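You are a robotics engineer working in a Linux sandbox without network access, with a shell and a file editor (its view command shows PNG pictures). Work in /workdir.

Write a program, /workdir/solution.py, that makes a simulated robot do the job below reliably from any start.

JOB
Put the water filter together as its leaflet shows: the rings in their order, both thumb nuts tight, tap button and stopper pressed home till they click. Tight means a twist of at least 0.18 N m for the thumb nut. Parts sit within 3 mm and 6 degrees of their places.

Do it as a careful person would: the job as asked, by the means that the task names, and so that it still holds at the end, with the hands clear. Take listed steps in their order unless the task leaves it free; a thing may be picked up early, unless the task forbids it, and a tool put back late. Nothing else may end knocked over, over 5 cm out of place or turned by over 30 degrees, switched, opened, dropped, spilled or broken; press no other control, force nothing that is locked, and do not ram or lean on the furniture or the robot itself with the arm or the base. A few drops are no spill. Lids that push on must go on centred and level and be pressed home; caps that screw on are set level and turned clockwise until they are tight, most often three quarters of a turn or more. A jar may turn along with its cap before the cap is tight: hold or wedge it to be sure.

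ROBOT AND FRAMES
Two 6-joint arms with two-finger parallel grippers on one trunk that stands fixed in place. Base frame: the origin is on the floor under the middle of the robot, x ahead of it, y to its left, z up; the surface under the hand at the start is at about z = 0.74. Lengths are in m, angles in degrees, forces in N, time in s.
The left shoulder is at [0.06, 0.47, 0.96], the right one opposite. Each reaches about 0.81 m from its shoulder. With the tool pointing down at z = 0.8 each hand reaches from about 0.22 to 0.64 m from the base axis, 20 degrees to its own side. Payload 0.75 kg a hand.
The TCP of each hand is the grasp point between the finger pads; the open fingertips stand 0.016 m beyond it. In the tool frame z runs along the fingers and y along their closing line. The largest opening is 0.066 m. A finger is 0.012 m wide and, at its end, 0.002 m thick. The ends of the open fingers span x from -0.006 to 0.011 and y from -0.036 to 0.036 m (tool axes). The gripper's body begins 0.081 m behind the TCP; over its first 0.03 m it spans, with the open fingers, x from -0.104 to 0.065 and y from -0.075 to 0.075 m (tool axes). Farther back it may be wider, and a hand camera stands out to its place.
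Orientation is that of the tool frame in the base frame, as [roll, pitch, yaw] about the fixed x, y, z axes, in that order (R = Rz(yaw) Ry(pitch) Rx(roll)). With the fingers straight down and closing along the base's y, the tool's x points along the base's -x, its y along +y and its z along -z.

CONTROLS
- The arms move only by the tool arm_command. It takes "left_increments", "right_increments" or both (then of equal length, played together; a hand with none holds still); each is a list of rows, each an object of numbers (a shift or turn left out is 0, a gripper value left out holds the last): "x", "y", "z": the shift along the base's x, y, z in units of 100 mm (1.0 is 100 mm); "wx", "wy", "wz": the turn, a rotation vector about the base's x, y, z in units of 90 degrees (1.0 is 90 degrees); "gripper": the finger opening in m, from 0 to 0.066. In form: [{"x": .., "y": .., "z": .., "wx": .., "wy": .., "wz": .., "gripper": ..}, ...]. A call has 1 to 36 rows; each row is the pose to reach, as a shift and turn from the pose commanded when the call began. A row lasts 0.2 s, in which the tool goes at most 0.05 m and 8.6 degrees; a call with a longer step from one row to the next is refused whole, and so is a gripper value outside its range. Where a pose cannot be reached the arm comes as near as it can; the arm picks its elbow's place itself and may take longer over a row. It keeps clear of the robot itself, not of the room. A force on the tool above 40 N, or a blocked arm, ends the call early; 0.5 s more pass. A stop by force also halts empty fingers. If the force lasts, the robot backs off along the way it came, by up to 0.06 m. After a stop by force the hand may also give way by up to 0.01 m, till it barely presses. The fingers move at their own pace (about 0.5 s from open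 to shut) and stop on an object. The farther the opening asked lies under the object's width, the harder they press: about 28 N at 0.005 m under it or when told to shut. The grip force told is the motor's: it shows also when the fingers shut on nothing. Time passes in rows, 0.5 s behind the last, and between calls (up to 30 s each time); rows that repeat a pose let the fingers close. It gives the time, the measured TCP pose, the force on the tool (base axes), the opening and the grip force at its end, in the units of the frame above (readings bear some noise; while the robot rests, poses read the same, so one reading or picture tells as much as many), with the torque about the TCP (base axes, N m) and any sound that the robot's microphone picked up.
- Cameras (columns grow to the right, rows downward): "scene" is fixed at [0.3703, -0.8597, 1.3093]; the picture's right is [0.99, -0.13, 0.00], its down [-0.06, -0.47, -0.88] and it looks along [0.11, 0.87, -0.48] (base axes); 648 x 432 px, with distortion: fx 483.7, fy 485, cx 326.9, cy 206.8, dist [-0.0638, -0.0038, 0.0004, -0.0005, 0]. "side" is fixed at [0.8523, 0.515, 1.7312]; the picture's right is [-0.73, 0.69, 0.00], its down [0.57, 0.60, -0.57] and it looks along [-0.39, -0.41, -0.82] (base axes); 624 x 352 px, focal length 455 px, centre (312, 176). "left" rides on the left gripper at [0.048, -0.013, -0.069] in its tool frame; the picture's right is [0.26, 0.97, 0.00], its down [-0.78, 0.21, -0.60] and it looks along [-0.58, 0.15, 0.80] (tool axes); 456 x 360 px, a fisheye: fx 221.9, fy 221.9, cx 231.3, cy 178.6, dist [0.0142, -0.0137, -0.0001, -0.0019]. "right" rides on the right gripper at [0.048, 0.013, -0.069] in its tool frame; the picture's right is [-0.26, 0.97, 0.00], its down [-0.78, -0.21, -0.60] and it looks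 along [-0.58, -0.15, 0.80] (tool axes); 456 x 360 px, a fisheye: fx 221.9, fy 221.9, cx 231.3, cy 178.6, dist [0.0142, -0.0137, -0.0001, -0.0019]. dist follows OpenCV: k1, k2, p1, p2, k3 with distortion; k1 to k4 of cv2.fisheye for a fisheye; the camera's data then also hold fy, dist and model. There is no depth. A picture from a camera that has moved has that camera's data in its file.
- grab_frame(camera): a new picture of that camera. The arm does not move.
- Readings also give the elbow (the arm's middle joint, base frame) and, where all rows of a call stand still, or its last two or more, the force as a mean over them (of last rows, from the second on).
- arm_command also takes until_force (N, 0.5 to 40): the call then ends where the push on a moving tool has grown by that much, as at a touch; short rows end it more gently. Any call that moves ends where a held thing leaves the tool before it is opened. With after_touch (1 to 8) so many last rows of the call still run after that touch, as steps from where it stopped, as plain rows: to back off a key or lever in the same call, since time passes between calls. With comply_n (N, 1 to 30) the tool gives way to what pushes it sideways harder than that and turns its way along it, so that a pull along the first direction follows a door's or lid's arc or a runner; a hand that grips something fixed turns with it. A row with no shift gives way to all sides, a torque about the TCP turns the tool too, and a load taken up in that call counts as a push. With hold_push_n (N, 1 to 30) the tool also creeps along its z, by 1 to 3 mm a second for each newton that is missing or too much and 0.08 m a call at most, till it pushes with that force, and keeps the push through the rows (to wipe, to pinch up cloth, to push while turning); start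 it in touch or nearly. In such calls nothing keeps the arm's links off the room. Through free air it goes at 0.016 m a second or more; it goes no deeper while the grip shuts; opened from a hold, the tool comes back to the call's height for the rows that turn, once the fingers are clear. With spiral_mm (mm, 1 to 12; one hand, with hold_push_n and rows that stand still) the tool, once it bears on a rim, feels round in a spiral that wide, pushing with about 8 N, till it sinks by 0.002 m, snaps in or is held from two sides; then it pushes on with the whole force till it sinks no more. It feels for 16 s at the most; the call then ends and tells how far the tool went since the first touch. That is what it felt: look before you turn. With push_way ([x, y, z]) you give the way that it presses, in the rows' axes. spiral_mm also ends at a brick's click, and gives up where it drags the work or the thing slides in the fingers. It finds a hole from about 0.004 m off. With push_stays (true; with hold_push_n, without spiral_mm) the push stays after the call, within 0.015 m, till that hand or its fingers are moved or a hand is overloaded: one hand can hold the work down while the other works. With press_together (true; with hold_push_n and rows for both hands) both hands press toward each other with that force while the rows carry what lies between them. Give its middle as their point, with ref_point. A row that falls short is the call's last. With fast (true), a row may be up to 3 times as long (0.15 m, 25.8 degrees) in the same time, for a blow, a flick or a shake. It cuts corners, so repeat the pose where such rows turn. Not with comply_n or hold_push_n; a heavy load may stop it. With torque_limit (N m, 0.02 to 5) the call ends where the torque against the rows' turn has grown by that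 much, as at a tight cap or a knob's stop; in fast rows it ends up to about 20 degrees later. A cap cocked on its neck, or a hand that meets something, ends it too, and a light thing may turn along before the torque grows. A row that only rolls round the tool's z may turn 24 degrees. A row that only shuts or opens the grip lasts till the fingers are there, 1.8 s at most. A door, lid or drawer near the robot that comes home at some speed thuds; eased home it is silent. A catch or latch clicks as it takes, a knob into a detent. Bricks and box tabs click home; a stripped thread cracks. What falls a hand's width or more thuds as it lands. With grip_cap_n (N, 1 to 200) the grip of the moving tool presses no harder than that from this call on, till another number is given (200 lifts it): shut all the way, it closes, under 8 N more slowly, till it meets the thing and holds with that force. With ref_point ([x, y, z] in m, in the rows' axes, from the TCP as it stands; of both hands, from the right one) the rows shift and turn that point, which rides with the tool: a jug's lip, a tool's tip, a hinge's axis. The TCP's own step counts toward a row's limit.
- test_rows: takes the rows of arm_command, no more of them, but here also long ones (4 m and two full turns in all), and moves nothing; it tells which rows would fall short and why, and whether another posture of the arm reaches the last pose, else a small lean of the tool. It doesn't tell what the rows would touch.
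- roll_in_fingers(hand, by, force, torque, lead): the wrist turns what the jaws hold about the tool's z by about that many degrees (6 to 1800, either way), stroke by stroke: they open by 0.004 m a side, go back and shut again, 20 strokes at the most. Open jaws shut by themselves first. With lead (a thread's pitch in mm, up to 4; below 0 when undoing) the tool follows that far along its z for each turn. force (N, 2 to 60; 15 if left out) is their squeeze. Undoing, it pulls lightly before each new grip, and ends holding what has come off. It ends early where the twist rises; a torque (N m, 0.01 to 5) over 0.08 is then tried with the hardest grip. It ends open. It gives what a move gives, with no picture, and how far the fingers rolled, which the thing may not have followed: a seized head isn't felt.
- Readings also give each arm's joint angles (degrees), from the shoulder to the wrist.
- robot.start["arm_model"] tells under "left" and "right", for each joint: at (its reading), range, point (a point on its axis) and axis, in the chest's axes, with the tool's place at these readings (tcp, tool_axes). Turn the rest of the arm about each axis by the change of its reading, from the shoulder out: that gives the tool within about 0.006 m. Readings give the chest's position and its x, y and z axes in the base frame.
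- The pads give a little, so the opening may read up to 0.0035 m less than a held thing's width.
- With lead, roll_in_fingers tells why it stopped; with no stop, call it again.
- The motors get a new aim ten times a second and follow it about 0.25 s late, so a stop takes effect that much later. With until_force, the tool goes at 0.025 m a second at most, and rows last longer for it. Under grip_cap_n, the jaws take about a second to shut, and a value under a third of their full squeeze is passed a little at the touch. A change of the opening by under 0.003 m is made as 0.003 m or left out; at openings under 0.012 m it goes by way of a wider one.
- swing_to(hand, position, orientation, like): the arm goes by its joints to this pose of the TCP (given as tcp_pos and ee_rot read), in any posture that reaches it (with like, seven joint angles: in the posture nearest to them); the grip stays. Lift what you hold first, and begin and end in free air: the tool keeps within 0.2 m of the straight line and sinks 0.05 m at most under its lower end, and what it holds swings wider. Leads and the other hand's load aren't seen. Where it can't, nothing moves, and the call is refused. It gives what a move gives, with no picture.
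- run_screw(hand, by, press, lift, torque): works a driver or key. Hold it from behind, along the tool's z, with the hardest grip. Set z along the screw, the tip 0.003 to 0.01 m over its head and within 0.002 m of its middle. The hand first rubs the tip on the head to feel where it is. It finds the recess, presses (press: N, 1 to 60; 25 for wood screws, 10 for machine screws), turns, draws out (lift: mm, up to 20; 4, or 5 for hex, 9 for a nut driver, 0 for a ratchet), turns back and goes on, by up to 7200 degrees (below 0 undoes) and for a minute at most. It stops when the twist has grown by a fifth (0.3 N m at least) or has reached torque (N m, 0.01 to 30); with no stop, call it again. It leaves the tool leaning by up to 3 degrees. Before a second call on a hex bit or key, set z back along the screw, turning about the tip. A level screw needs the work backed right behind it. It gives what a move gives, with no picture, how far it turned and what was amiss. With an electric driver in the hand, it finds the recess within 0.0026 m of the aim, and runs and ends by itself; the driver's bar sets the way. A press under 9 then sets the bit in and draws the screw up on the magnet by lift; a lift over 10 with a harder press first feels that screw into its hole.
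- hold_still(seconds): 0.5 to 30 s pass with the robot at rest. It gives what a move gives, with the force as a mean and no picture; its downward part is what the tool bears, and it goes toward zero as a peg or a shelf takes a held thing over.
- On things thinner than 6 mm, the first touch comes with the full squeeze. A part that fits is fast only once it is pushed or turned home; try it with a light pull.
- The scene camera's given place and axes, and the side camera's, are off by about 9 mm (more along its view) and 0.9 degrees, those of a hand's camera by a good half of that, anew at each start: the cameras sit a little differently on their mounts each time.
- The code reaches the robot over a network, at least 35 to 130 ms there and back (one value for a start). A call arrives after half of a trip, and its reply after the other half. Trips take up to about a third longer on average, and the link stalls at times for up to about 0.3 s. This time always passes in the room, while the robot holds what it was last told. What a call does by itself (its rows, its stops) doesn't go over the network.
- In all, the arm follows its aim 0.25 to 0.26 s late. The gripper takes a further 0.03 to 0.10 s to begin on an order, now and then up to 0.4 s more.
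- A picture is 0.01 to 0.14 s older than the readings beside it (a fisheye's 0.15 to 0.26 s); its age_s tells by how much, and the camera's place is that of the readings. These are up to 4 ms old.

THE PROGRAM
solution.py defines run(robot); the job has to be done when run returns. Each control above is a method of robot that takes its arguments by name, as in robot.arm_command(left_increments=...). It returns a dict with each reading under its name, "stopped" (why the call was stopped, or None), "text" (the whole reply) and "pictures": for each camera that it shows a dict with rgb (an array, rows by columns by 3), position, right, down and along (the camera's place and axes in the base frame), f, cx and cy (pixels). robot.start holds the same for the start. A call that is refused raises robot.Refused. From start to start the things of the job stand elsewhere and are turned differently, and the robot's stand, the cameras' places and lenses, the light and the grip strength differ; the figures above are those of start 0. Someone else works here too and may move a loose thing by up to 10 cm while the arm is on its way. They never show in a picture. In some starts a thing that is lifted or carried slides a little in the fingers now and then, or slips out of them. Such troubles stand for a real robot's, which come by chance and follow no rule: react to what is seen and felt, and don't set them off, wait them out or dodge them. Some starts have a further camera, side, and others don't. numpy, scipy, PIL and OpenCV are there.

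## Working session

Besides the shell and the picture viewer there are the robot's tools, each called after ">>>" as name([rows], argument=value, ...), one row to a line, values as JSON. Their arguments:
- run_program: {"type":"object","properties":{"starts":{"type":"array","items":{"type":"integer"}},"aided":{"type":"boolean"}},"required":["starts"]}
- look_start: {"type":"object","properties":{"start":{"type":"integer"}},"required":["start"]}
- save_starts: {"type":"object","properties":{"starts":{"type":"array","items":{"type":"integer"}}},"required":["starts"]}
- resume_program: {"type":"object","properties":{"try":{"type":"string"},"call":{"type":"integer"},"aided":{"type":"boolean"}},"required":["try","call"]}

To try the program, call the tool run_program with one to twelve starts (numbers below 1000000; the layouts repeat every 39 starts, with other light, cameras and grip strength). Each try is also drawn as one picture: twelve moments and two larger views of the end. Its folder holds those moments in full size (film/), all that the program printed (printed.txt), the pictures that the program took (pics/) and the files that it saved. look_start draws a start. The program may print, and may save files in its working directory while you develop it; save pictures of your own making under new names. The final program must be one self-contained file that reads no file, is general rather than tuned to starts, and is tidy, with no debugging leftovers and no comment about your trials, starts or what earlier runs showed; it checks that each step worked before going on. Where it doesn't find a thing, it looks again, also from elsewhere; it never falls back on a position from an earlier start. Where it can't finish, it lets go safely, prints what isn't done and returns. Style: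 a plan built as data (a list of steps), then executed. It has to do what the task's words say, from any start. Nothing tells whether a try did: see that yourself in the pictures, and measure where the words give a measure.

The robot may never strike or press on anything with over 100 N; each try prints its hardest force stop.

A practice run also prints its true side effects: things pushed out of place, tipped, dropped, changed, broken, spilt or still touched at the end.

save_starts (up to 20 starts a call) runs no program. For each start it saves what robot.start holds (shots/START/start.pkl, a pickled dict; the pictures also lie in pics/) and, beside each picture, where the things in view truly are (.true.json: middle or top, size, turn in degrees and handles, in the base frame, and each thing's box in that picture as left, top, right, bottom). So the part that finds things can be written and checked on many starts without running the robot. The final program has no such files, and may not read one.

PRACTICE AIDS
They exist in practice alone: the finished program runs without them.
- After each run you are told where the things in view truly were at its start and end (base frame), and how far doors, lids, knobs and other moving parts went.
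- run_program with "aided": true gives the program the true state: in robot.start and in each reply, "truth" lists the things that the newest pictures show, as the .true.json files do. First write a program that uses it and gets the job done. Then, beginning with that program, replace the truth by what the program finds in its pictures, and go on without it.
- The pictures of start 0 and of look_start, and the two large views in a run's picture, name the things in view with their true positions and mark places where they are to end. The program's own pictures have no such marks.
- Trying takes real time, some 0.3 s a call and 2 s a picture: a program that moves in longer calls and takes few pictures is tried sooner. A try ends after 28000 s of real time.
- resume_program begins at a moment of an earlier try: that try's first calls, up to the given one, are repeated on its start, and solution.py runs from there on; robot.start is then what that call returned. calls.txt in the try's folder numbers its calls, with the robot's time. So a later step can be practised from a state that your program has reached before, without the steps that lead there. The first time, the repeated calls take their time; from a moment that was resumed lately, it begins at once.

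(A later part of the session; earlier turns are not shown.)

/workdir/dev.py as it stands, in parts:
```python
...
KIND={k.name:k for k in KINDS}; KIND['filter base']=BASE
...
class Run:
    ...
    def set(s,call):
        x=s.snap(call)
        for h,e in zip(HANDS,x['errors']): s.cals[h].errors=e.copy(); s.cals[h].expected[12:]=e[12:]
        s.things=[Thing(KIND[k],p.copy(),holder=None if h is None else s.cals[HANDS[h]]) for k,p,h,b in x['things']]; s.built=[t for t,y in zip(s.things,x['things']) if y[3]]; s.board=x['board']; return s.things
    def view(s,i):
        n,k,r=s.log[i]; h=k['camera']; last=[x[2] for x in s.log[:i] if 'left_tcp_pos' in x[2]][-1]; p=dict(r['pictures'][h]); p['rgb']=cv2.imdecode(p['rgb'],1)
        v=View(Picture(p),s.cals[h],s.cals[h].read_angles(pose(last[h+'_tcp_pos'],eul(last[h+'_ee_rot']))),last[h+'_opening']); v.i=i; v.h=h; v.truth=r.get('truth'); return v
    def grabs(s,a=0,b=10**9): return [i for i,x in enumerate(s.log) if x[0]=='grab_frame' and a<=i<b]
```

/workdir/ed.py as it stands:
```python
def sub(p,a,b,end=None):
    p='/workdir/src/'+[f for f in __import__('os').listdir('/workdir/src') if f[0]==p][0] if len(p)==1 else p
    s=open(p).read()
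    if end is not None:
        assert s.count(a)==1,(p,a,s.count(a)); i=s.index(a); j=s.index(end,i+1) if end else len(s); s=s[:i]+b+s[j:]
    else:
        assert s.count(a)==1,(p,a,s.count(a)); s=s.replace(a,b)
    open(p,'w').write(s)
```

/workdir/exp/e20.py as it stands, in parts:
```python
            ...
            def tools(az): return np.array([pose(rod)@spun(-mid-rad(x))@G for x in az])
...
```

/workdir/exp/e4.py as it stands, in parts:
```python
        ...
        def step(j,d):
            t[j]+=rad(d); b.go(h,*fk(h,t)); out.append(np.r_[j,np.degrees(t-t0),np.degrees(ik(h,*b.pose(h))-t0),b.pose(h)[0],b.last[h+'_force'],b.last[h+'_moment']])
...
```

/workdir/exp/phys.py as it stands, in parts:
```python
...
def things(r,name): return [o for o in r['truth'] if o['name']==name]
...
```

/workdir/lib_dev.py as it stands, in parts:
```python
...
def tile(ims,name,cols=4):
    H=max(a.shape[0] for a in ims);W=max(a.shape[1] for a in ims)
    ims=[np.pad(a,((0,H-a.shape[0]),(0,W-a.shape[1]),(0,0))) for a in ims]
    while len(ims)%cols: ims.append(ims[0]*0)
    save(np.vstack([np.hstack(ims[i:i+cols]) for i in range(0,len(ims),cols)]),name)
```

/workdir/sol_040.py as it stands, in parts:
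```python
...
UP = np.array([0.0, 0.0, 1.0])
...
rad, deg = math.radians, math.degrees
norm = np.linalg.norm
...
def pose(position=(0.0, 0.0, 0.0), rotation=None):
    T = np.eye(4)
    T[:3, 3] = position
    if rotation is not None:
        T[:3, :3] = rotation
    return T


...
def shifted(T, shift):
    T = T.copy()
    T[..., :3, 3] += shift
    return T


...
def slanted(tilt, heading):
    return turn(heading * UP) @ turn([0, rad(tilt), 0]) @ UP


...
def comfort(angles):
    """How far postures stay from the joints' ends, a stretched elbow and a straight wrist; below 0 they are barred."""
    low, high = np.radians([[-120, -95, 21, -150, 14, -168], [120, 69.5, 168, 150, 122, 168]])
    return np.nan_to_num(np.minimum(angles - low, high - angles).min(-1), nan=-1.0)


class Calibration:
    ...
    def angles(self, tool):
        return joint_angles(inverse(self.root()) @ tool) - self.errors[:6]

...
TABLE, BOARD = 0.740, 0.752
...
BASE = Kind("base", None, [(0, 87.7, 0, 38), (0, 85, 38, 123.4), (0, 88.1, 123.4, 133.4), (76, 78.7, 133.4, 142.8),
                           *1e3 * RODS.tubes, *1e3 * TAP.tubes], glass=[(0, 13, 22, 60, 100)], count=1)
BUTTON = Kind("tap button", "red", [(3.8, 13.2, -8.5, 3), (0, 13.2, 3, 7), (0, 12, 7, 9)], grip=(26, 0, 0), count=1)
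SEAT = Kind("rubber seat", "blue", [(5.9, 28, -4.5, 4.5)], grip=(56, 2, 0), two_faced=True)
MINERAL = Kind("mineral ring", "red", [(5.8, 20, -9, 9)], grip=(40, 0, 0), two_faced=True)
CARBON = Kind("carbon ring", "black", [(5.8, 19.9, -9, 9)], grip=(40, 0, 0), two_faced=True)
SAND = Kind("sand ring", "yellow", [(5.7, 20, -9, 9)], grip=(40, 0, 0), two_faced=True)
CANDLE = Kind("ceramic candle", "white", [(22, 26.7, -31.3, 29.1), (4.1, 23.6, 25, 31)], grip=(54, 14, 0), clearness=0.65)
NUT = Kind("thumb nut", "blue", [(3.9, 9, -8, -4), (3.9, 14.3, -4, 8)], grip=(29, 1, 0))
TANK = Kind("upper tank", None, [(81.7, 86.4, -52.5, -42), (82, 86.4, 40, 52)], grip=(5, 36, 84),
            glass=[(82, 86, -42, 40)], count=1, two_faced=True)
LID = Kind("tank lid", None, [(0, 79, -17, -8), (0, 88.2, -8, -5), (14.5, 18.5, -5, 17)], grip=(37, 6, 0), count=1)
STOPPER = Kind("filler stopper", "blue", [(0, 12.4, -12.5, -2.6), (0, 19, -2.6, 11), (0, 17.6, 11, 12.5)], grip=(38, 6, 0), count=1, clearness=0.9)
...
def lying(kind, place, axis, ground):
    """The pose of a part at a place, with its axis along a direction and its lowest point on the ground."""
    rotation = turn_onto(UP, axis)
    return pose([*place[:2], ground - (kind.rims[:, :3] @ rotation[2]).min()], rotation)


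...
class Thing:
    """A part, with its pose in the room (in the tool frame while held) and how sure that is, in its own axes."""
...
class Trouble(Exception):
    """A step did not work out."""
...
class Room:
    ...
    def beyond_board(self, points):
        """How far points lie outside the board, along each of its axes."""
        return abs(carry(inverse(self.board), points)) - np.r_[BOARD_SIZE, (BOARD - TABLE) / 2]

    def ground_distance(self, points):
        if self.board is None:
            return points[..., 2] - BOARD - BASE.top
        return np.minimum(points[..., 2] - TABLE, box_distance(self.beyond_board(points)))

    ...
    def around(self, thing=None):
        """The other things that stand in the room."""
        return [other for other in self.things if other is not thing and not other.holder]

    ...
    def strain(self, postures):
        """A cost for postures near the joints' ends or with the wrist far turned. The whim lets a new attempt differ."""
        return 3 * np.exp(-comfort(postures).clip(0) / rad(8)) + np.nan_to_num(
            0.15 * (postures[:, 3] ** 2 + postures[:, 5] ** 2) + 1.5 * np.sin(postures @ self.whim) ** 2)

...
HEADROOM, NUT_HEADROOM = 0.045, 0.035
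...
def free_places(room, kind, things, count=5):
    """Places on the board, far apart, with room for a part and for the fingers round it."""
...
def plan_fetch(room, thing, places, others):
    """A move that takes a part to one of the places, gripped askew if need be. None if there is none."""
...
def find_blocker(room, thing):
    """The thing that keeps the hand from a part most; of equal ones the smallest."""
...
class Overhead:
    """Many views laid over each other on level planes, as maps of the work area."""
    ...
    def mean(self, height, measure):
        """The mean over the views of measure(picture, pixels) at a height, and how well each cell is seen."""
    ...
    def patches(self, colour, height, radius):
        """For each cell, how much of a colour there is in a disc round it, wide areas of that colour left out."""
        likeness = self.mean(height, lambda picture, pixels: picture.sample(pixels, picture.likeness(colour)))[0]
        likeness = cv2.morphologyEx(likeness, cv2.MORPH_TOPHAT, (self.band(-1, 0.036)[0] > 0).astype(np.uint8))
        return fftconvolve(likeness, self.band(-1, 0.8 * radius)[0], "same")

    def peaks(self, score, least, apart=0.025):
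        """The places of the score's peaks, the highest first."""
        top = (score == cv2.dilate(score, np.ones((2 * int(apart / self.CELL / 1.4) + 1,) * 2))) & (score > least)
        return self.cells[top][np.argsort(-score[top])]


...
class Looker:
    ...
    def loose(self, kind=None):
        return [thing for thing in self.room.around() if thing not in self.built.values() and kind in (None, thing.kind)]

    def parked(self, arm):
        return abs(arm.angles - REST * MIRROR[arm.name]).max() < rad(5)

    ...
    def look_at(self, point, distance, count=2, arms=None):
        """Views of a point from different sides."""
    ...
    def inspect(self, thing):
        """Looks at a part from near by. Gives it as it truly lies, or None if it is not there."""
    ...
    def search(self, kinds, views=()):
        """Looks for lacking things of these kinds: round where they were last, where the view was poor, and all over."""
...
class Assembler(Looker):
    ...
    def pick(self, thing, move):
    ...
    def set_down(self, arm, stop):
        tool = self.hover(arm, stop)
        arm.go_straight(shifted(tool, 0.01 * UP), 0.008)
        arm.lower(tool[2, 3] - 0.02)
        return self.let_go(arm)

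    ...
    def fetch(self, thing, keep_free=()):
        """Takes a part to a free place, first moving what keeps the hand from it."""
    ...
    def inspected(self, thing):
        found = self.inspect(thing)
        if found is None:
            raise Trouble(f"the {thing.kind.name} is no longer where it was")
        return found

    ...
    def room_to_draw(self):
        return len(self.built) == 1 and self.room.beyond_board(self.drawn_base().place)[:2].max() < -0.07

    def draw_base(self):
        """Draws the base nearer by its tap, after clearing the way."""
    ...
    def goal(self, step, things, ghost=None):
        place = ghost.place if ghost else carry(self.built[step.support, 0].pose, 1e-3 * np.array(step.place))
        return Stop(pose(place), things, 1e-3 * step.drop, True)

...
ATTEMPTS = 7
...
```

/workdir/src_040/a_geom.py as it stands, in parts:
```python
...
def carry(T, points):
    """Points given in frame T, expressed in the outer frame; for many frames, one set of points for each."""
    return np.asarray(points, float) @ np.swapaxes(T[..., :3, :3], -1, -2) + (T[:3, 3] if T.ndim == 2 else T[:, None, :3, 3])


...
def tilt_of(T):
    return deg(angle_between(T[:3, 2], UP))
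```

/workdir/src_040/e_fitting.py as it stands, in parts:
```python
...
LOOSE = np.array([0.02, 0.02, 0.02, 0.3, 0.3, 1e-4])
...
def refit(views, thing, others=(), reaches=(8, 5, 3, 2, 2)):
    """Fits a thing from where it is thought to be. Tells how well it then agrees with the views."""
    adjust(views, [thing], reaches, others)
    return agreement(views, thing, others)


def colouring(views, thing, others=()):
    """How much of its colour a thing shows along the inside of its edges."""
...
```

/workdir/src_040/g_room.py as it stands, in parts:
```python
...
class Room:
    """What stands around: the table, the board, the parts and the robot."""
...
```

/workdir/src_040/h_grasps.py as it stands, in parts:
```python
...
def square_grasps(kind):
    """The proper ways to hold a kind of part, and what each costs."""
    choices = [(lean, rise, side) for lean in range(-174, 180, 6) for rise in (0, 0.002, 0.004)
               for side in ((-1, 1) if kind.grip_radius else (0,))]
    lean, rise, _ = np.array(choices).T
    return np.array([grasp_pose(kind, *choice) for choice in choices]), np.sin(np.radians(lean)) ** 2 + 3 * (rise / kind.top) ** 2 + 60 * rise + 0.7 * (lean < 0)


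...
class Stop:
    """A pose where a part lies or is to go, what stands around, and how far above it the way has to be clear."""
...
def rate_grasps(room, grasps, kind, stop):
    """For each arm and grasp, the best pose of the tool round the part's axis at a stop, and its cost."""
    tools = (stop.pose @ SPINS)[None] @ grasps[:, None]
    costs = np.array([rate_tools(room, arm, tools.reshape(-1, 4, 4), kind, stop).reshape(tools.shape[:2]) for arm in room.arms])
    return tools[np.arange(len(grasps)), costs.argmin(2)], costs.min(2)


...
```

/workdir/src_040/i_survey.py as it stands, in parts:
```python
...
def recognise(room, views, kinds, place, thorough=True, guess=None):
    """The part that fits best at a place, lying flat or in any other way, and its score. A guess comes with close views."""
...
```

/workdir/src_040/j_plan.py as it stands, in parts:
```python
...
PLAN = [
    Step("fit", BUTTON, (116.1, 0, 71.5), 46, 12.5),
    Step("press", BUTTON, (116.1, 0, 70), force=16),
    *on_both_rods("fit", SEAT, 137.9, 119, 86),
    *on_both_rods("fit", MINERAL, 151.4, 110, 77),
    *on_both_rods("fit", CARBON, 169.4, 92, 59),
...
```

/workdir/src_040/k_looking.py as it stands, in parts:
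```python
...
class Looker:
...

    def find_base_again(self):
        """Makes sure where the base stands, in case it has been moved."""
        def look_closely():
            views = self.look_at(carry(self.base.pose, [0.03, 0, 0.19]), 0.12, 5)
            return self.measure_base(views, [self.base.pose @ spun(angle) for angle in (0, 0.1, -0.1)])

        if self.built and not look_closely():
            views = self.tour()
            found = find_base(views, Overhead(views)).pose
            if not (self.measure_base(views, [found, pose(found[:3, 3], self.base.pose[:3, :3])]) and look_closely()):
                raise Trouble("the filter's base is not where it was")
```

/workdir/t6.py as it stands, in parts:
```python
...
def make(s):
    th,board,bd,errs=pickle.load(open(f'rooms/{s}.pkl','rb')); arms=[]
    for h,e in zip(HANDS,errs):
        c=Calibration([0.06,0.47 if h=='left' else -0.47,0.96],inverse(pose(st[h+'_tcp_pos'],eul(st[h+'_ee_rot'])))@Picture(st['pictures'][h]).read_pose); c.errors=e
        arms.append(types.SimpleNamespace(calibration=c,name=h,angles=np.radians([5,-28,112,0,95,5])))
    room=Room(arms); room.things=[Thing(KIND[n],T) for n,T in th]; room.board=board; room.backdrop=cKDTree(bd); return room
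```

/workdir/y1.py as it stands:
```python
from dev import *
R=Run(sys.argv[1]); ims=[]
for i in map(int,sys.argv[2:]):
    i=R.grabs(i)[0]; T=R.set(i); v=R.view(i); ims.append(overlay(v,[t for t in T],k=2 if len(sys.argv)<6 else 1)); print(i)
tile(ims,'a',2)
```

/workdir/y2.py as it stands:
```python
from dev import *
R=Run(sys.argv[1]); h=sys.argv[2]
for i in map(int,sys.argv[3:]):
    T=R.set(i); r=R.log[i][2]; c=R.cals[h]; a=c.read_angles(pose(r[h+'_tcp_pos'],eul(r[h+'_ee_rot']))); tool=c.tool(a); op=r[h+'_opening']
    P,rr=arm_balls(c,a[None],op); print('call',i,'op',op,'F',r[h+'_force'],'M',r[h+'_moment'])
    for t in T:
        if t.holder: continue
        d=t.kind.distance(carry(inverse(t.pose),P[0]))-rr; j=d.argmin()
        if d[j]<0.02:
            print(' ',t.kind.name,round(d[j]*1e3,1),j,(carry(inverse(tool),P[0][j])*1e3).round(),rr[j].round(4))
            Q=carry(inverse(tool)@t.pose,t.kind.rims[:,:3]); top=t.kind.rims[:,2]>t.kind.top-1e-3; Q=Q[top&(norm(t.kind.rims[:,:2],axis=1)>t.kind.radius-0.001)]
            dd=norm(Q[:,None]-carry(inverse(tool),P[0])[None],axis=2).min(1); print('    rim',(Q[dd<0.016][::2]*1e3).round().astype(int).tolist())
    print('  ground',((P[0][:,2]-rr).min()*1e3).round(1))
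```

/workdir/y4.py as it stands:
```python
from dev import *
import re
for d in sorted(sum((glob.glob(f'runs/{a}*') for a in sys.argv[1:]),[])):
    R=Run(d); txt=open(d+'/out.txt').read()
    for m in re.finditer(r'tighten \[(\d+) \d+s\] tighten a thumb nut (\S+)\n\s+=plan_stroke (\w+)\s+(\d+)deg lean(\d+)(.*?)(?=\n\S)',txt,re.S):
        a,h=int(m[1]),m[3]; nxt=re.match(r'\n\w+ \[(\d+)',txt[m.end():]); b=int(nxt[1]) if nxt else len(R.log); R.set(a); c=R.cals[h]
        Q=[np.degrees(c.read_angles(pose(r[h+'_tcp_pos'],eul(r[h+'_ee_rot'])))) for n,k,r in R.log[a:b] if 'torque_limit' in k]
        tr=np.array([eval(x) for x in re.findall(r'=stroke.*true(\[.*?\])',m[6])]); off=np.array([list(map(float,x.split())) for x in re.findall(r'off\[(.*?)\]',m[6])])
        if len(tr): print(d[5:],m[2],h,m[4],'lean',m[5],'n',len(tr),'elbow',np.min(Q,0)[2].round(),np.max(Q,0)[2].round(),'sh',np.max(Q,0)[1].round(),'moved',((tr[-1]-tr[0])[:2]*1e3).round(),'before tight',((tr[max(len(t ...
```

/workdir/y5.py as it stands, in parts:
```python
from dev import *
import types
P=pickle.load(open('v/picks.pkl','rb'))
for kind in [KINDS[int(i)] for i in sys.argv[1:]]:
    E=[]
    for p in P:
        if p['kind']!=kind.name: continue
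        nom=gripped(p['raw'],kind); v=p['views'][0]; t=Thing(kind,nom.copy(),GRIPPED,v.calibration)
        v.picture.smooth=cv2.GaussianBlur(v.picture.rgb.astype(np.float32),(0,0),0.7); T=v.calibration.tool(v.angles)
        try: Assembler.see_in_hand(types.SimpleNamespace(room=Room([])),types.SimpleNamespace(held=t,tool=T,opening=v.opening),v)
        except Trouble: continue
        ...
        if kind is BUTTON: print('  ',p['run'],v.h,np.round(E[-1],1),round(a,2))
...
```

```bash
cd /workdir
python - <<'E'
from ed import sub
sub('g','for z in (16, 9, 1, -8, -18, -30, -42, -56, -70):','for z in (16, 9, 1, -8, -18, -30, -42, -56, -70, -84):')
sub('g','''            [norm(points[..., :2] - shoulder[:2], axis=-1) - 0.075, points[..., 2] - shoulder[2] - 0.04], -1))) - 0.008''',
'''            [norm(points[..., :2] - shoulder[:2], axis=-1) - 0.103, points[..., 2] - shoulder[2] - 0.04], -1))) - 0.01''')
sub('g','self.whim = np.zeros(6)','self.whim, self.balked = np.zeros(6), []')
sub('g','''        """A cost for postures near the joints' ends''','''        """A cost for postures near the joints' ends, with the wrist far turned, or like one in which an attempt went wrong.

        The whim lets a new attempt differ from the last."""
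        shunned = sum(3 * np.exp(-(norm(postures - posture, axis=1) / rad(25)) ** 2) for posture in self.balked)
        return 3 * np.exp(-comfort(postures).clip(0) / rad(8)) + np.nan_to_num(
            0.15 * (postures[:, 3] ** 2 + postures[:, 5] ** 2) + 1.5 * np.sin(postures @ self.whim) ** 2 + shunned)

''','    def clearance')
sub('g','''    def lacks(self, kind):''','''    def level_at(self, place, inset=0.0):
        """The height of what bears a small part at a place: the base's plate, the lid, the board (so far in) or the table."""
        decks = [thing.place[2] + DECKS[thing.kind] for thing in self.around()
                 if thing.kind in DECKS and norm(thing.place[:2] - place[:2]) < thing.kind.radius]
        return max(decks, default=BOARD if self.beyond_board(np.r_[place[:2], BOARD])[:2].max() < -inset else TABLE)

    def lacks(self, kind):''')
sub('g','''floating over what bears it, sunk in that, or toppling."""''','''floating over what bears it, sunk in that, toppling, or another's own."""''')
sub('g','''        return 15 * max(abs(min(gap, self.ground_distance(points).min())) - 0.002, 0.0) + 0.25 * toppling''',
'''        taken = any(norm(other.place - thing.place) < 0.008 and abs(other.kind.radius - thing.kind.radius) < 0.004
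                    for other in self.around(thing))
        return 15 * max(abs(min(gap, self.ground_distance(points).min())) - 0.002, 0.0) + 0.25 * toppling + taken''')
sub('d','''KINDS = (BASE, BUTTON, SEAT, MINERAL, CARBON, SAND, CANDLE, NUT, TANK, LID, STOPPER)
''','''KINDS = (BASE, BUTTON, SEAT, MINERAL, CARBON, SAND, CANDLE, NUT, TANK, LID, STOPPER)
# The large things, each with the height at which a small part that falls on it comes to lie.
DECKS = {BASE: 0.1334, TANK: TANK.bottom, LID: -0.005}
''')
sub('i','''lying(kind, place, axis, BOARD if inset > 0 else TABLE)''','''lying(kind, place, axis, room.level_at(place))''')
sub('i','''lying(kind, place, slanted(tilt, heading), BOARD if inset > 0.01 else TABLE)''','''lying(kind, place, slanted(tilt, heading), room.level_at(place, 0.01))''')
sub('h','''            fine = np.tile(clear, 2) & (comfort(postures) > rad(3))''','''            smooth = np.r_[True, np.nan_to_num(abs(np.diff(postures, axis=0)).max(1), nan=9) < rad(12)]
            for margin, worth in ((rad(9), 1.0), (rad(3), 0.6)):
                fine = np.tile(clear, 2) & smooth & (comfort(postures) > margin)
                first, end = max(np.flatnonzero(np.diff(np.r_[0, fine, 0])).reshape(-1, 2), key=np.ptp, default=(0, 0))
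                middle, merit = (first + end) // 2, worth * min(end - first, 60) / (1 + abs(lean) / 60 + 0.1 * (lean < 0))
                merit /= 1 + 0.1 * room.strain(postures[[first, middle, end - 1]]).mean() * bool(room.balked)
                if (end - first >= 10 and merit > most
                        and comfort(arm.calibration.angles(shifted(tools[middle], NUT_HEADROOM * UP))) > 0):
                    best, most = (arm, tools[max(first, middle - 30):min(end, middle + 30)]), merit
    if best is None:
''','        raise Trouble("there is no room to turn')
sub('l','''        """Takes a part to a free place, first moving what keeps the hand from it."""''','''        """Takes a part to a free place, first moving what keeps the hand from it. Tells whether it could be reached."""
        for limit in (5.0, 5.5, np.inf):
            others = [*self.room.around(thing), *keep_free]
            places = free_places(self.room, thing.kind, others)
            move = plan_fetch(self.room, thing, places, others)
            if move and move.cost < limit:
                self.pick(thing, move)
                self.set_down(move.arm, move.stop)
                return True
            if places and limit < np.inf and not keep_free:
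                blocker = find_blocker(self.room, thing)
                if blocker in self.loose():
                    self.fetch(self.inspected(blocker), [Thing(BASE, shifted(thing.pose, -0.02 * UP))])
                elif self.room_to_draw():
                    self.draw_base()
        return False

''','    def inspected')
sub('l','''            if gaps[0] < BASE.radius + 0.012 or gaps[1] < 0.06 * (thing.kind.top > 0.02):
                self.fetch(self.inspected(thing), [ghost])
''','''            in_the_way = gaps[0] < BASE.radius + 0.012 or gaps[1] < 0.06 * (thing.kind.top > 0.02)
            if in_the_way and not self.fetch(self.inspected(thing), [ghost]):
                raise Trouble(f"the {thing.kind.name} is in the base's way")
''')
sub('l','''            if move is None:
                part = self.fetch(part)
                continue
''','''            if move is None:
                part.doubted = not self.fetch(part)
                if part.doubted:
                    raise Trouble(f"the {step.kind.name} is out of reach")
                continue
''')
sub('l','''        self.search([step.kind])
        if not self.loose(step.kind):
            raise Trouble(f"no {step.kind.name} was found")
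        place = self.goal(step, []).pose[:3, 3]
''','''        place = self.goal(step, []).pose[:3, 3]
        self.search([step.kind])
        if self.room.lacks(step.kind):
            self.search_on_things(step.kind)
        if self.room.lacks(step.kind):
            self.inspect(Thing(step.kind, pose(place)))
        if not self.loose(step.kind):
            raise Trouble(f"no {step.kind.name} was found")
''')
sub('k','''    def take_in(self, views):''','''    def search_on_things(self, kind):
        """Looks for a small part that may have fallen on the base's plate, on the lid or into the tank."""
        for large in self.room.around():
            if large.kind in DECKS and kind.colour and self.room.lacks(kind):
                level = self.room.level_at(large.place)
                overhead = Overhead(self.look_at(np.r_[large.place[:2], max(level, large.place[2]) + 0.04], 0.14, 3))
                places = overhead.peaks(overhead.patches(kind.colour, level - kind.bottom, 0.016), 0.2)
                for place in places[norm(places - large.place[:2], axis=1) < large.kind.radius][:3]:
                    if self.room.lacks(kind):
                        self.inspect(Thing(kind, lying(kind, place, UP, level)))

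    def take_in(self, views):''')
sub('l','''    trouble = None
    for attempt in range(ATTEMPTS):''','''    trouble, worker.room.balked = None, []
    for attempt in range(ATTEMPTS):''')
sub('l','''        except (Trouble, robot.Refused) as error:
            trouble = error
''','''        except (*MISHAPS, robot.Refused) as error:
            trouble = error
            worker.room.balked += [arm.angles for arm in worker.arms if not worker.parked(arm)]
''')
sub('l','''    except (Trouble, robot.Refused) as error:
        print(f"The hands''','''    except (*MISHAPS, robot.Refused) as error:
        print(f"The hands''')
sub('l','''ATTEMPTS = 7
''','''ATTEMPTS = 8
# A fit or a plan that breaks down numerically counts as a failed attempt, too.
MISHAPS = (Trouble, ArithmeticError, LookupError, ValueError)
''')
E
cat t6.py t8.py; cat par.sh; ls rooms
```

```text
from dev import *
import types
st=load(0)
def make(s):
    th,board,bd,errs=pickle.load(open(f'rooms/{s}.pkl','rb')); arms=[]
    for h,e in zip(HANDS,errs):
        c=Calibration([0.06,0.47 if h=='left' else -0.47,0.96],inverse(pose(st[h+'_tcp_pos'],eul(st[h+'_ee_rot'])))@Picture(st['pictures'][h]).read_pose); c.errors=e
        arms.append(types.SimpleNamespace(calibration=c,name=h,angles=np.radians([5,-28,112,0,95,5])))
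    room=Room(arms); room.things=[Thing(KIND[n],T) for n,T in th]; room.board=board; room.backdrop=cKDTree(bd); return room
from t6 import *
C={'5':'tap button','29':'filler stopper','12':'tap button','1':'tap button','24':'tap button','24b':'carbon ring','17':'ceramic candle','26':'filler stopper','37':'tap button','6':'filler stopper','13':'tap button','11':'tap button'}
for s in sys.argv[1:]:
    room=make(s.rstrip('b')); k=KIND[C[s]]; t=max([x for x in room.things if x.kind is k],key=lambda x:x.place[0]); base=room.things[0]; out=[]; t0=time.time()
    b=find_blocker(room,t); out.append(b.kind.name)
    for d in (0,0.05,0.1):
        G,T,c=ways_to_grip(room,k,Stop(t.pose,room.around(t))); i=np.unravel_index(c.argmin(),c.shape); a=room.arms[i[0]]; q=a.calibration.angles(T[i])
        out.append(f'{d} {np.isfinite(c).sum()} c{c.min():.1f}'+(f' skew{deg(math.asin(T[i][:3,1]@t.axis)):.0f} roll{deg(math.asin(T[i][2,1])):.0f} t{180-tilt_of(T[i]):.0f} h{carry(G[i[1]],PINCH)[2]*1e3:.1f} cl{room.clearance(a,q[None],gap_for(k))[0]*1e3:.1f} cf{deg(comfort(q)):.1f}' if np.isfinite(c[i]) else ''))
        base.pose=base.pose@pose([0.05,0,0])
    print(s,' | '.join(out),f'{time.time()-t0:.0f}s',flush=True)
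#!/bin/bash
# usage: par.sh script.py args...   (splits args over two processes)
export OMP_NUM_THREADS=1 OPENBLAS_NUM_THREADS=1; S=$1; shift; A=(); B=(); i=0
for x in "$@"; do if [ $((i%2)) = 0 ]; then A+=($x); else B+=($x); fi; i=$((i+1)); done
python $S "${A[@]}" > /tmp/o1 2>&1 & python $S "${B[@]}" > /tmp/o2 2>&1; wait; cat /tmp/o1 /tmp/o2
1.pkl
10.pkl
11.pkl
12.pkl
13.pkl
17.pkl
2.pkl
20.pkl
22.pkl
23.pkl
24.pkl
25.pkl
26.pkl
28.pkl
29.pkl
30.pkl
31.pkl
32.pkl
35.pkl
37.pkl
5.pkl
6.pkl
7.pkl
9.pkl
```

```bash
cd /workdir; python - <<'E'
from ed import sub
sub('h','''                middle, merit = (first + end) // 2, worth * min(end - first, 60) / (1 + abs(lean) / 60 + 0.1 * (lean < 0))
''','''                middle = (first + end) // 2
                merit = worth * min(end - first, 60) / (1 + abs(lean) / 60 + 0.1 * (lean < 0) + 0.1 * room.strain(postures[[middle]])[0])
''','                if (end - first')
E
cat > t9.py <<'E'
from t6 import *
old={}
for f in sorted(glob.glob('src_040/*.py')): exec(open(f).read(),old)
for s in sys.argv[1:]:
    room=make(s); out=[]
    oroom=old['Room'](room.arms); oroom.board,oroom.backdrop,oroom.things=room.board,room.backdrop,room.things
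    for t in room.things[1:]:
        G,gc=square_grasps(t.kind); G,gc=G[::2],gc[::2]; c=[(rate_grasps(r,G,t.kind,Stop(t.pose,room.around(t)))[1]+gc).min() for r in (oroom,room)]
        if c[1]>c[0]+0.5 or c[1]>5: out.append(f'{t.kind.name[:7]}{t.place[:2].round(2)} {c[0]:.1f}>{c[1]:.1f}')
    base=room.things[0]; room.things=oroom.things=[base]+[Thing(CANDLE,base.pose@pose([0,y,0.1734])) for y in (0.039,-0.039)]
    for y in (0.039,-0.039):
        nut=Thing(NUT,pose(carry(base.pose,[0,y,0.219])))
        for f,r in ((old['plan_stroke'],oroom),(plan_stroke,room)):
            a,T=f(r,nut); out.append(f'{a.name[0]}{len(T)*4}/{180-tilt_of(T[0]):.0f}')
    print(s,' | '.join(out),flush=True)
E
time ./par.sh t9.py 1 10 11 12 13 17 2 20 22 23 24 25 26 28 29 30 31 32 35 37 5 6 7 9
```

```text
1 r124/30 | r120/30 | l116/48 | l104/42
11 r120/42 | r116/42 | l124/42 | l124/42
13 tap but[ 0.57 -0.02] inf>inf | r172/6 | r164/12 | l136/24 | l132/24
2 r116/48 | r104/42 | l136/36 | l124/30
22 r44/54 | r44/54 | r92/48 | r88/48
24 carbon [0.63 0.1 ] inf>inf | tap but[ 0.65 -0.06] inf>inf | r132/24 | r136/30 | r104/42 | r104/42
26 r220/6 | r196/6 | r128/30 | r128/30
29 filler [ 0.66 -0.08] 5.3>5.3 | r140/18 | r144/24 | l128/42 | l116/36
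31 r120/48 | r112/42 | l96/48 | l92/48
35 carbon [ 0.17 -0.31] inf>inf | r160/12 | r160/18 | l156/12 | l156/18
5 tap but[0.62 0.1 ] inf>inf | r108/48 | r108/48 | l76/48 | l72/48
7 r76/48 | r76/48 | l92/48 | l92/48
10 l140/30 | l128/24 | l240/0 | l240/0
12 tap but[ 0.63 -0.04] inf>inf | r124/24 | r132/30 | l124/30 | l132/36
17 ceramic[ 0.63 -0.01] inf>inf | r148/18 | r140/18 | l128/48 | l116/42
20 r128/42 | r120/36 | l96/48 | r92/48
23 l128/36 | l116/30 | l184/6 | l168/12
25 r132/24 | r128/24 | l120/48 | l108/42
28 r192/6 | r168/6 | r128/36 | r116/30
30 r108/48 | r104/48 | l112/48 | l108/48
32 l120/42 | l116/42 | l148/24 | l140/24
37 tap but[ 0.63 -0.03] inf>inf | r240/0 | r240/0 | r152/24 | r144/24
6 filler [ 0.68 -0.08] inf>inf | r240/0 | r240/0 | r148/24 | r140/24
9 l88/48 | l84/48 | l120/42 | l120/42
real	2m9.624s
user	4m2.704s
sys	0m8.332s
```

```bash
cd /workdir; cat > y7.py <<'E'
from dev import *
for s in sys.argv[1:]:
    R=Run('runs/040_start'+s); seen=set()
    for n,x in enumerate(R.snaps):
        if x['name']!='find_base_again': continue
        T=R.set(x['call']); V=[R.view(i) for i in R.grabs(x['call'])[:2]]; room=Room([]); room.board=R.board; room.things=[t for t in T if not t.holder]
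        fits=[st for st in PLAN if st.action=='fit']; k=len(R.built)-1
        if k>=len(fits) or k in seen: continue
        seen.add(k); sup={t.kind:t for t in R.built}; out=[]
        for name,st in (('absent',fits[k]),('present',fits[k-1])):
            if k==0: continue
            g=Thing(st.kind,pose(carry(sup[st.support].pose,1e-3*np.array(st.place))))
            if name=='present': room.things.remove(min([t for t in R.built if t.kind is st.kind],key=lambda t:norm(t.place-g.place)))
            if st.kind.colour: sc,f=recognise(room,V,[st.kind],g.place,guess=g); col=colouring(V,f,room.things)
            else: f=replace(g,spread=LOOSE); sc=refit(V,f,room.things); col=0
            out.append(f'{name} {st.kind.name} {sc:.2f} col{col:.2f} d{((f.place-g.place)*1e3).round()} t{tilt_of(f.pose):.0f}')
        print(s,' | '.join(out),flush=True)
E
time ./par.sh y7.py 2 3 5 6 7 9 13 26 28
```

```text
2 absent mineral ring 0.43 col0.00 d[  2.  -6. -14.] t41 | present rubber seat 0.77 col0.94 d[ 0. -1. -0.] t0
2 absent upper tank 0.14 col0.00 d[ 0. -1. -1.] t2 | present thumb nut 0.83 col0.88 d[-0. -8.  0.] t0
2 absent tank lid 0.28 col0.00 d[-1. -2.  0.] t3 | present upper tank 0.50 col0.00 d[ 0. -0.  0.] t0
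5 absent upper tank 0.13 col0.00 d[ 1. -0. -2.] t2 | present thumb nut 0.42 col0.84 d[ 2. -9. -0.] t40
5 absent tank lid 0.31 col0.00 d[ 2. -0. -4.] t2 | present upper tank 0.64 col0.00 d[ 1. -0. -0.] t0
7 
7 absent thumb nut 0.16 col0.00 d[-5.  6.  3.] t5 | present ceramic candle 0.69 col0.91 d[0. 1. 1.] t0
7 absent thumb nut 0.13 col0.00 d[ 1. -2. -1.] t8 | present thumb nut 0.81 col0.84 d[ 1. -0.  0.] t1
7 absent upper tank 0.14 col0.00 d[ 0. -2. -2.] t2 | present thumb nut 0.15 col0.25 d[-2.  3.  1.] t37
7 absent tank lid 0.25 col0.00 d[ 1. -1. -1.] t2 | present upper tank 0.62 col0.00 d[1. 0. 1.] t0
13 
13 absent mineral ring 0.29 col0.01 d[-8. -5.  6.] t32 | present rubber seat 0.75 col0.95 d[-0.  1. -0.] t0
13 absent upper tank 0.18 col0.00 d[-2. -0.  3.] t1 | present thumb nut 0.77 col0.87 d[ 4. -5.  1.] t0
13 absent tank lid 0.25 col0.00 d[ 1. -2. -2.] t2 | present upper tank 0.63 col0.00 d[ 0. -0.  0.] t0
28 absent mineral ring 0.33 col0.00 d[  2.   5. -14.] t41 | present mineral ring 0.86 col0.96 d[ 0.  0. -0.] t0
28 absent upper tank 0.16 col0.00 d[1. 1. 0.] t0 | present thumb nut 0.81 col0.94 d[ 6. -7.  1.] t1
28 absent tank lid 0.31 col0.00 d[ 1. -2. -0.] t4 | present upper tank 0.62 col0.00 d[ 0. -0.  0.] t0
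3 
3 absent upper tank 0.16 col0.00 d[-1.  0. -2.] t1 | present thumb nut 0.80 col0.78 d[ 1. -0.  0.] t2
3 absent tank lid 0.31 col0.00 d[-0. -1.  1.] t4 | present upper tank 0.53 col0.00 d[0. 1. 0.] t0
6 
6 absent upper tank 0.15 col0.00 d[ 0. -1. -4.] t2 | present thumb nut 0.79 col0.68 d[ 2. -4.  1.] t1
6 absent tank lid 0.24 col0.00 d[3. 1. 3.] t3 | present upper tank 0.48 col0.00 d[ 0. -0.  0.] t0
9 absent upper tank 0.16 col0.00 d[-3.  0. -2.] t1 | present thumb nut 0.73 col0.91 d[2. 1. 1.] t1
9 absent tank lid 0.32 col0.00 d[-0. -2.  2.] t4 | present upper tank 0.57 col0.00 d[ 0. -1.  1.] t0
26 
26 absent ceramic candle 0.36 col0.59 d[ 0.  3. -9.] t0 | present ceramic candle 0.73 col0.94 d[1. 0. 1.] t1
26 absent upper tank 0.16 col0.00 d[-1.  3.  2.] t2 | present thumb nut 0.81 col0.92 d[ 0. -1. -7.] t1
26 absent tank lid 0.40 col0.00 d[ 2. -2. -5.] t1 | present upper tank 0.52 col0.00 d[ 0. -0.  1.] t0
real	0m11.527s
user	0m17.040s
sys	0m1.015s
```

```bash
cd /workdir; cat > y8.py <<'E'
from dev import *
import collections
for d in sys.argv[1:]:
    R=Run('runs/'+d); out=collections.defaultdict(list)
    for n,x in enumerate(R.snaps):
        if x['name']!='pick': continue
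        T=R.set(x['call']); V=[R.view(i) for i in R.grabs(0,x['call'])[-2:]]; k,P=x['thing'][0]; t=Thing(KIND[k],P); others=[o for o in T if norm(o.place-t.place)>1e-6]
        if not t.kind.colour: continue
        own=colouring(V,t,others); rest=0
        if t.kind in (MINERAL,CARBON,SAND): rest=max(colouring(V,replace(t,kind=o),others) for o in (MINERAL,CARBON,SAND) if o is not t.kind)
        out[k[:4]].append((own,rest))
    print(d,' '.join(f'{k} {min(a for a,b in v):.2f}'+(f'/{max(b for a,b in v):.2f}' if k in ('mine','carb','sand') else '') for k,v in out.items()),flush=True)
E
time ./par.sh y8.py $(ls runs | grep "^03[789]\|^040") 2>&1 | grep -v "^ \|Traceback"
```

```text
037_start0 tap  0.43 rubb 0.92 mine 0.91/0.00 carb 0.56/0.17 sand 0.47/0.00 cera 0.78 thum 0.72
038_start0 tap  0.42
038_start20 tap  0.45 rubb 0.88 mine 0.29/0.00 carb 0.52/0.05 sand 0.11/0.00 cera 0.75 thum 0.80
038_start7 tap  0.33 rubb 0.89 mine 0.71/0.00 carb 0.55/0.02 sand 0.64/0.00 cera 0.66
039_start0 tap  0.44 rubb 0.87 mine 0.87/0.00 carb 0.58/0.17 sand 0.45/0.00 cera 0.77 thum 0.73 fill 0.91
039_start20 tap  0.45 rubb 0.90 mine 0.33/0.00 carb 0.46/0.04 sand 0.11/0.00 cera 0.75 thum 0.78 fill 0.83
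040_start12 tap  0.00 rubb 0.90 mine 0.80/0.00 carb 0.72/0.07 sand 0.80/0.00 cera 0.67 thum 0.69 fill 0.83
040_start2 tap  0.47 rubb 0.84 mine 0.38/0.00 carb 0.51/0.06 sand 0.71/0.00 cera 0.69 thum 0.65 fill 0.76
040_start26 fill 0.76 tap  0.41 rubb 0.92 mine 0.83/0.00 carb 0.74/0.03 sand 0.82/0.00 cera 0.85 thum 0.74
040_start29 tap  0.54 rubb 0.94 mine 0.19/0.00 carb 0.48/0.02 sand 0.60/0.00 cera 0.81 thum 0.59 fill 0.65
040_start5 tap  0.50 rubb 0.86 mine 0.56/0.00 carb 0.72/0.03 sand 0.51/0.00 cera 0.77 thum 0.70 fill 0.96
040_start7 tap  0.35 rubb 0.91 mine 0.70/0.00 carb 0.55/0.04 sand 0.64/0.00 cera 0.65 thum 0.63 fill 0.78
037_start20 tap  0.45 rubb 0.89 mine 0.45/0.00 carb 0.53/0.04 sand 0.11/0.00 cera 0.78 thum 0.75
038_start2 tap  0.43 rubb 0.81 mine 0.38/0.00 carb 0.52/0.05 sand 0.72/0.00 cera 0.69 thum 0.64
038_start3 tap  0.49 rubb 0.89 mine 0.67/0.00 carb 0.41/0.16 sand 0.65/0.00 cera 0.59 thum 0.71
038_start9 tap  0.24 rubb 0.89 mine 0.59/0.00 carb 0.55/0.03 sand 0.61/0.00 cera 0.60 thum 0.58
039_start2 tap  0.39 rubb 0.85 mine 0.40/0.00 carb 0.53/0.06 sand 0.71/0.00 cera 0.75
039_start9 tap  0.25 rubb 0.89
040_start13 tap  0.38 rubb 0.87 mine 0.59/0.00 carb 0.57/0.08 sand 0.77/0.00 cera 0.43 thum 0.69 fill 0.69
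040_start24 rubb 0.91 tap  0.00 mine 0.61/0.00 carb 0.37/0.07 sand 0.59/0.00 cera 0.82 thum 0.73 fill 0.91
040_start28 tap  0.54 rubb 0.95 mine 0.80/0.00 carb 0.67/0.07 sand 0.73/0.00 cera 0.59 thum 0.70 fill 0.89
040_start3 tap  0.45 rubb 0.85 mine 0.66/0.00 carb 0.44/0.17 sand 0.56/0.00 cera 0.59 thum 0.70 fill 0.70
040_start6 fill 0.71 tap  0.37 rubb 0.90 mine 0.90/0.00 carb 0.70/0.05 sand 0.75/0.01 cera 0.72 thum 0.71
040_start9 tap  0.27 rubb 0.88 mine 0.63/0.00 carb 0.56/0.03 sand 0.60/0.00 cera 0.60 thum 0.58 fill 0.66
real	0m7.324s
user	0m12.417s
sys	0m1.337s
```

```bash
cd /workdir; wc -l src/*.py; cat mk.sh
```

```text
   111 src/a_geom.py
    91 src/b_kinematics.py
   136 src/c_camera.py
   100 src/d_shapes.py
   207 src/e_fitting.py
   181 src/f_arm.py
   154 src/g_room.py
   208 src/h_grasps.py
   266 src/i_survey.py
    47 src/j_plan.py
   193 src/k_looking.py
   429 src/l_handling.py
  2123 total
#!/bin/bash
cd /workdir; cat src/*.py exp/log.py "$@" > solution.py; python -m py_compile solution.py
```

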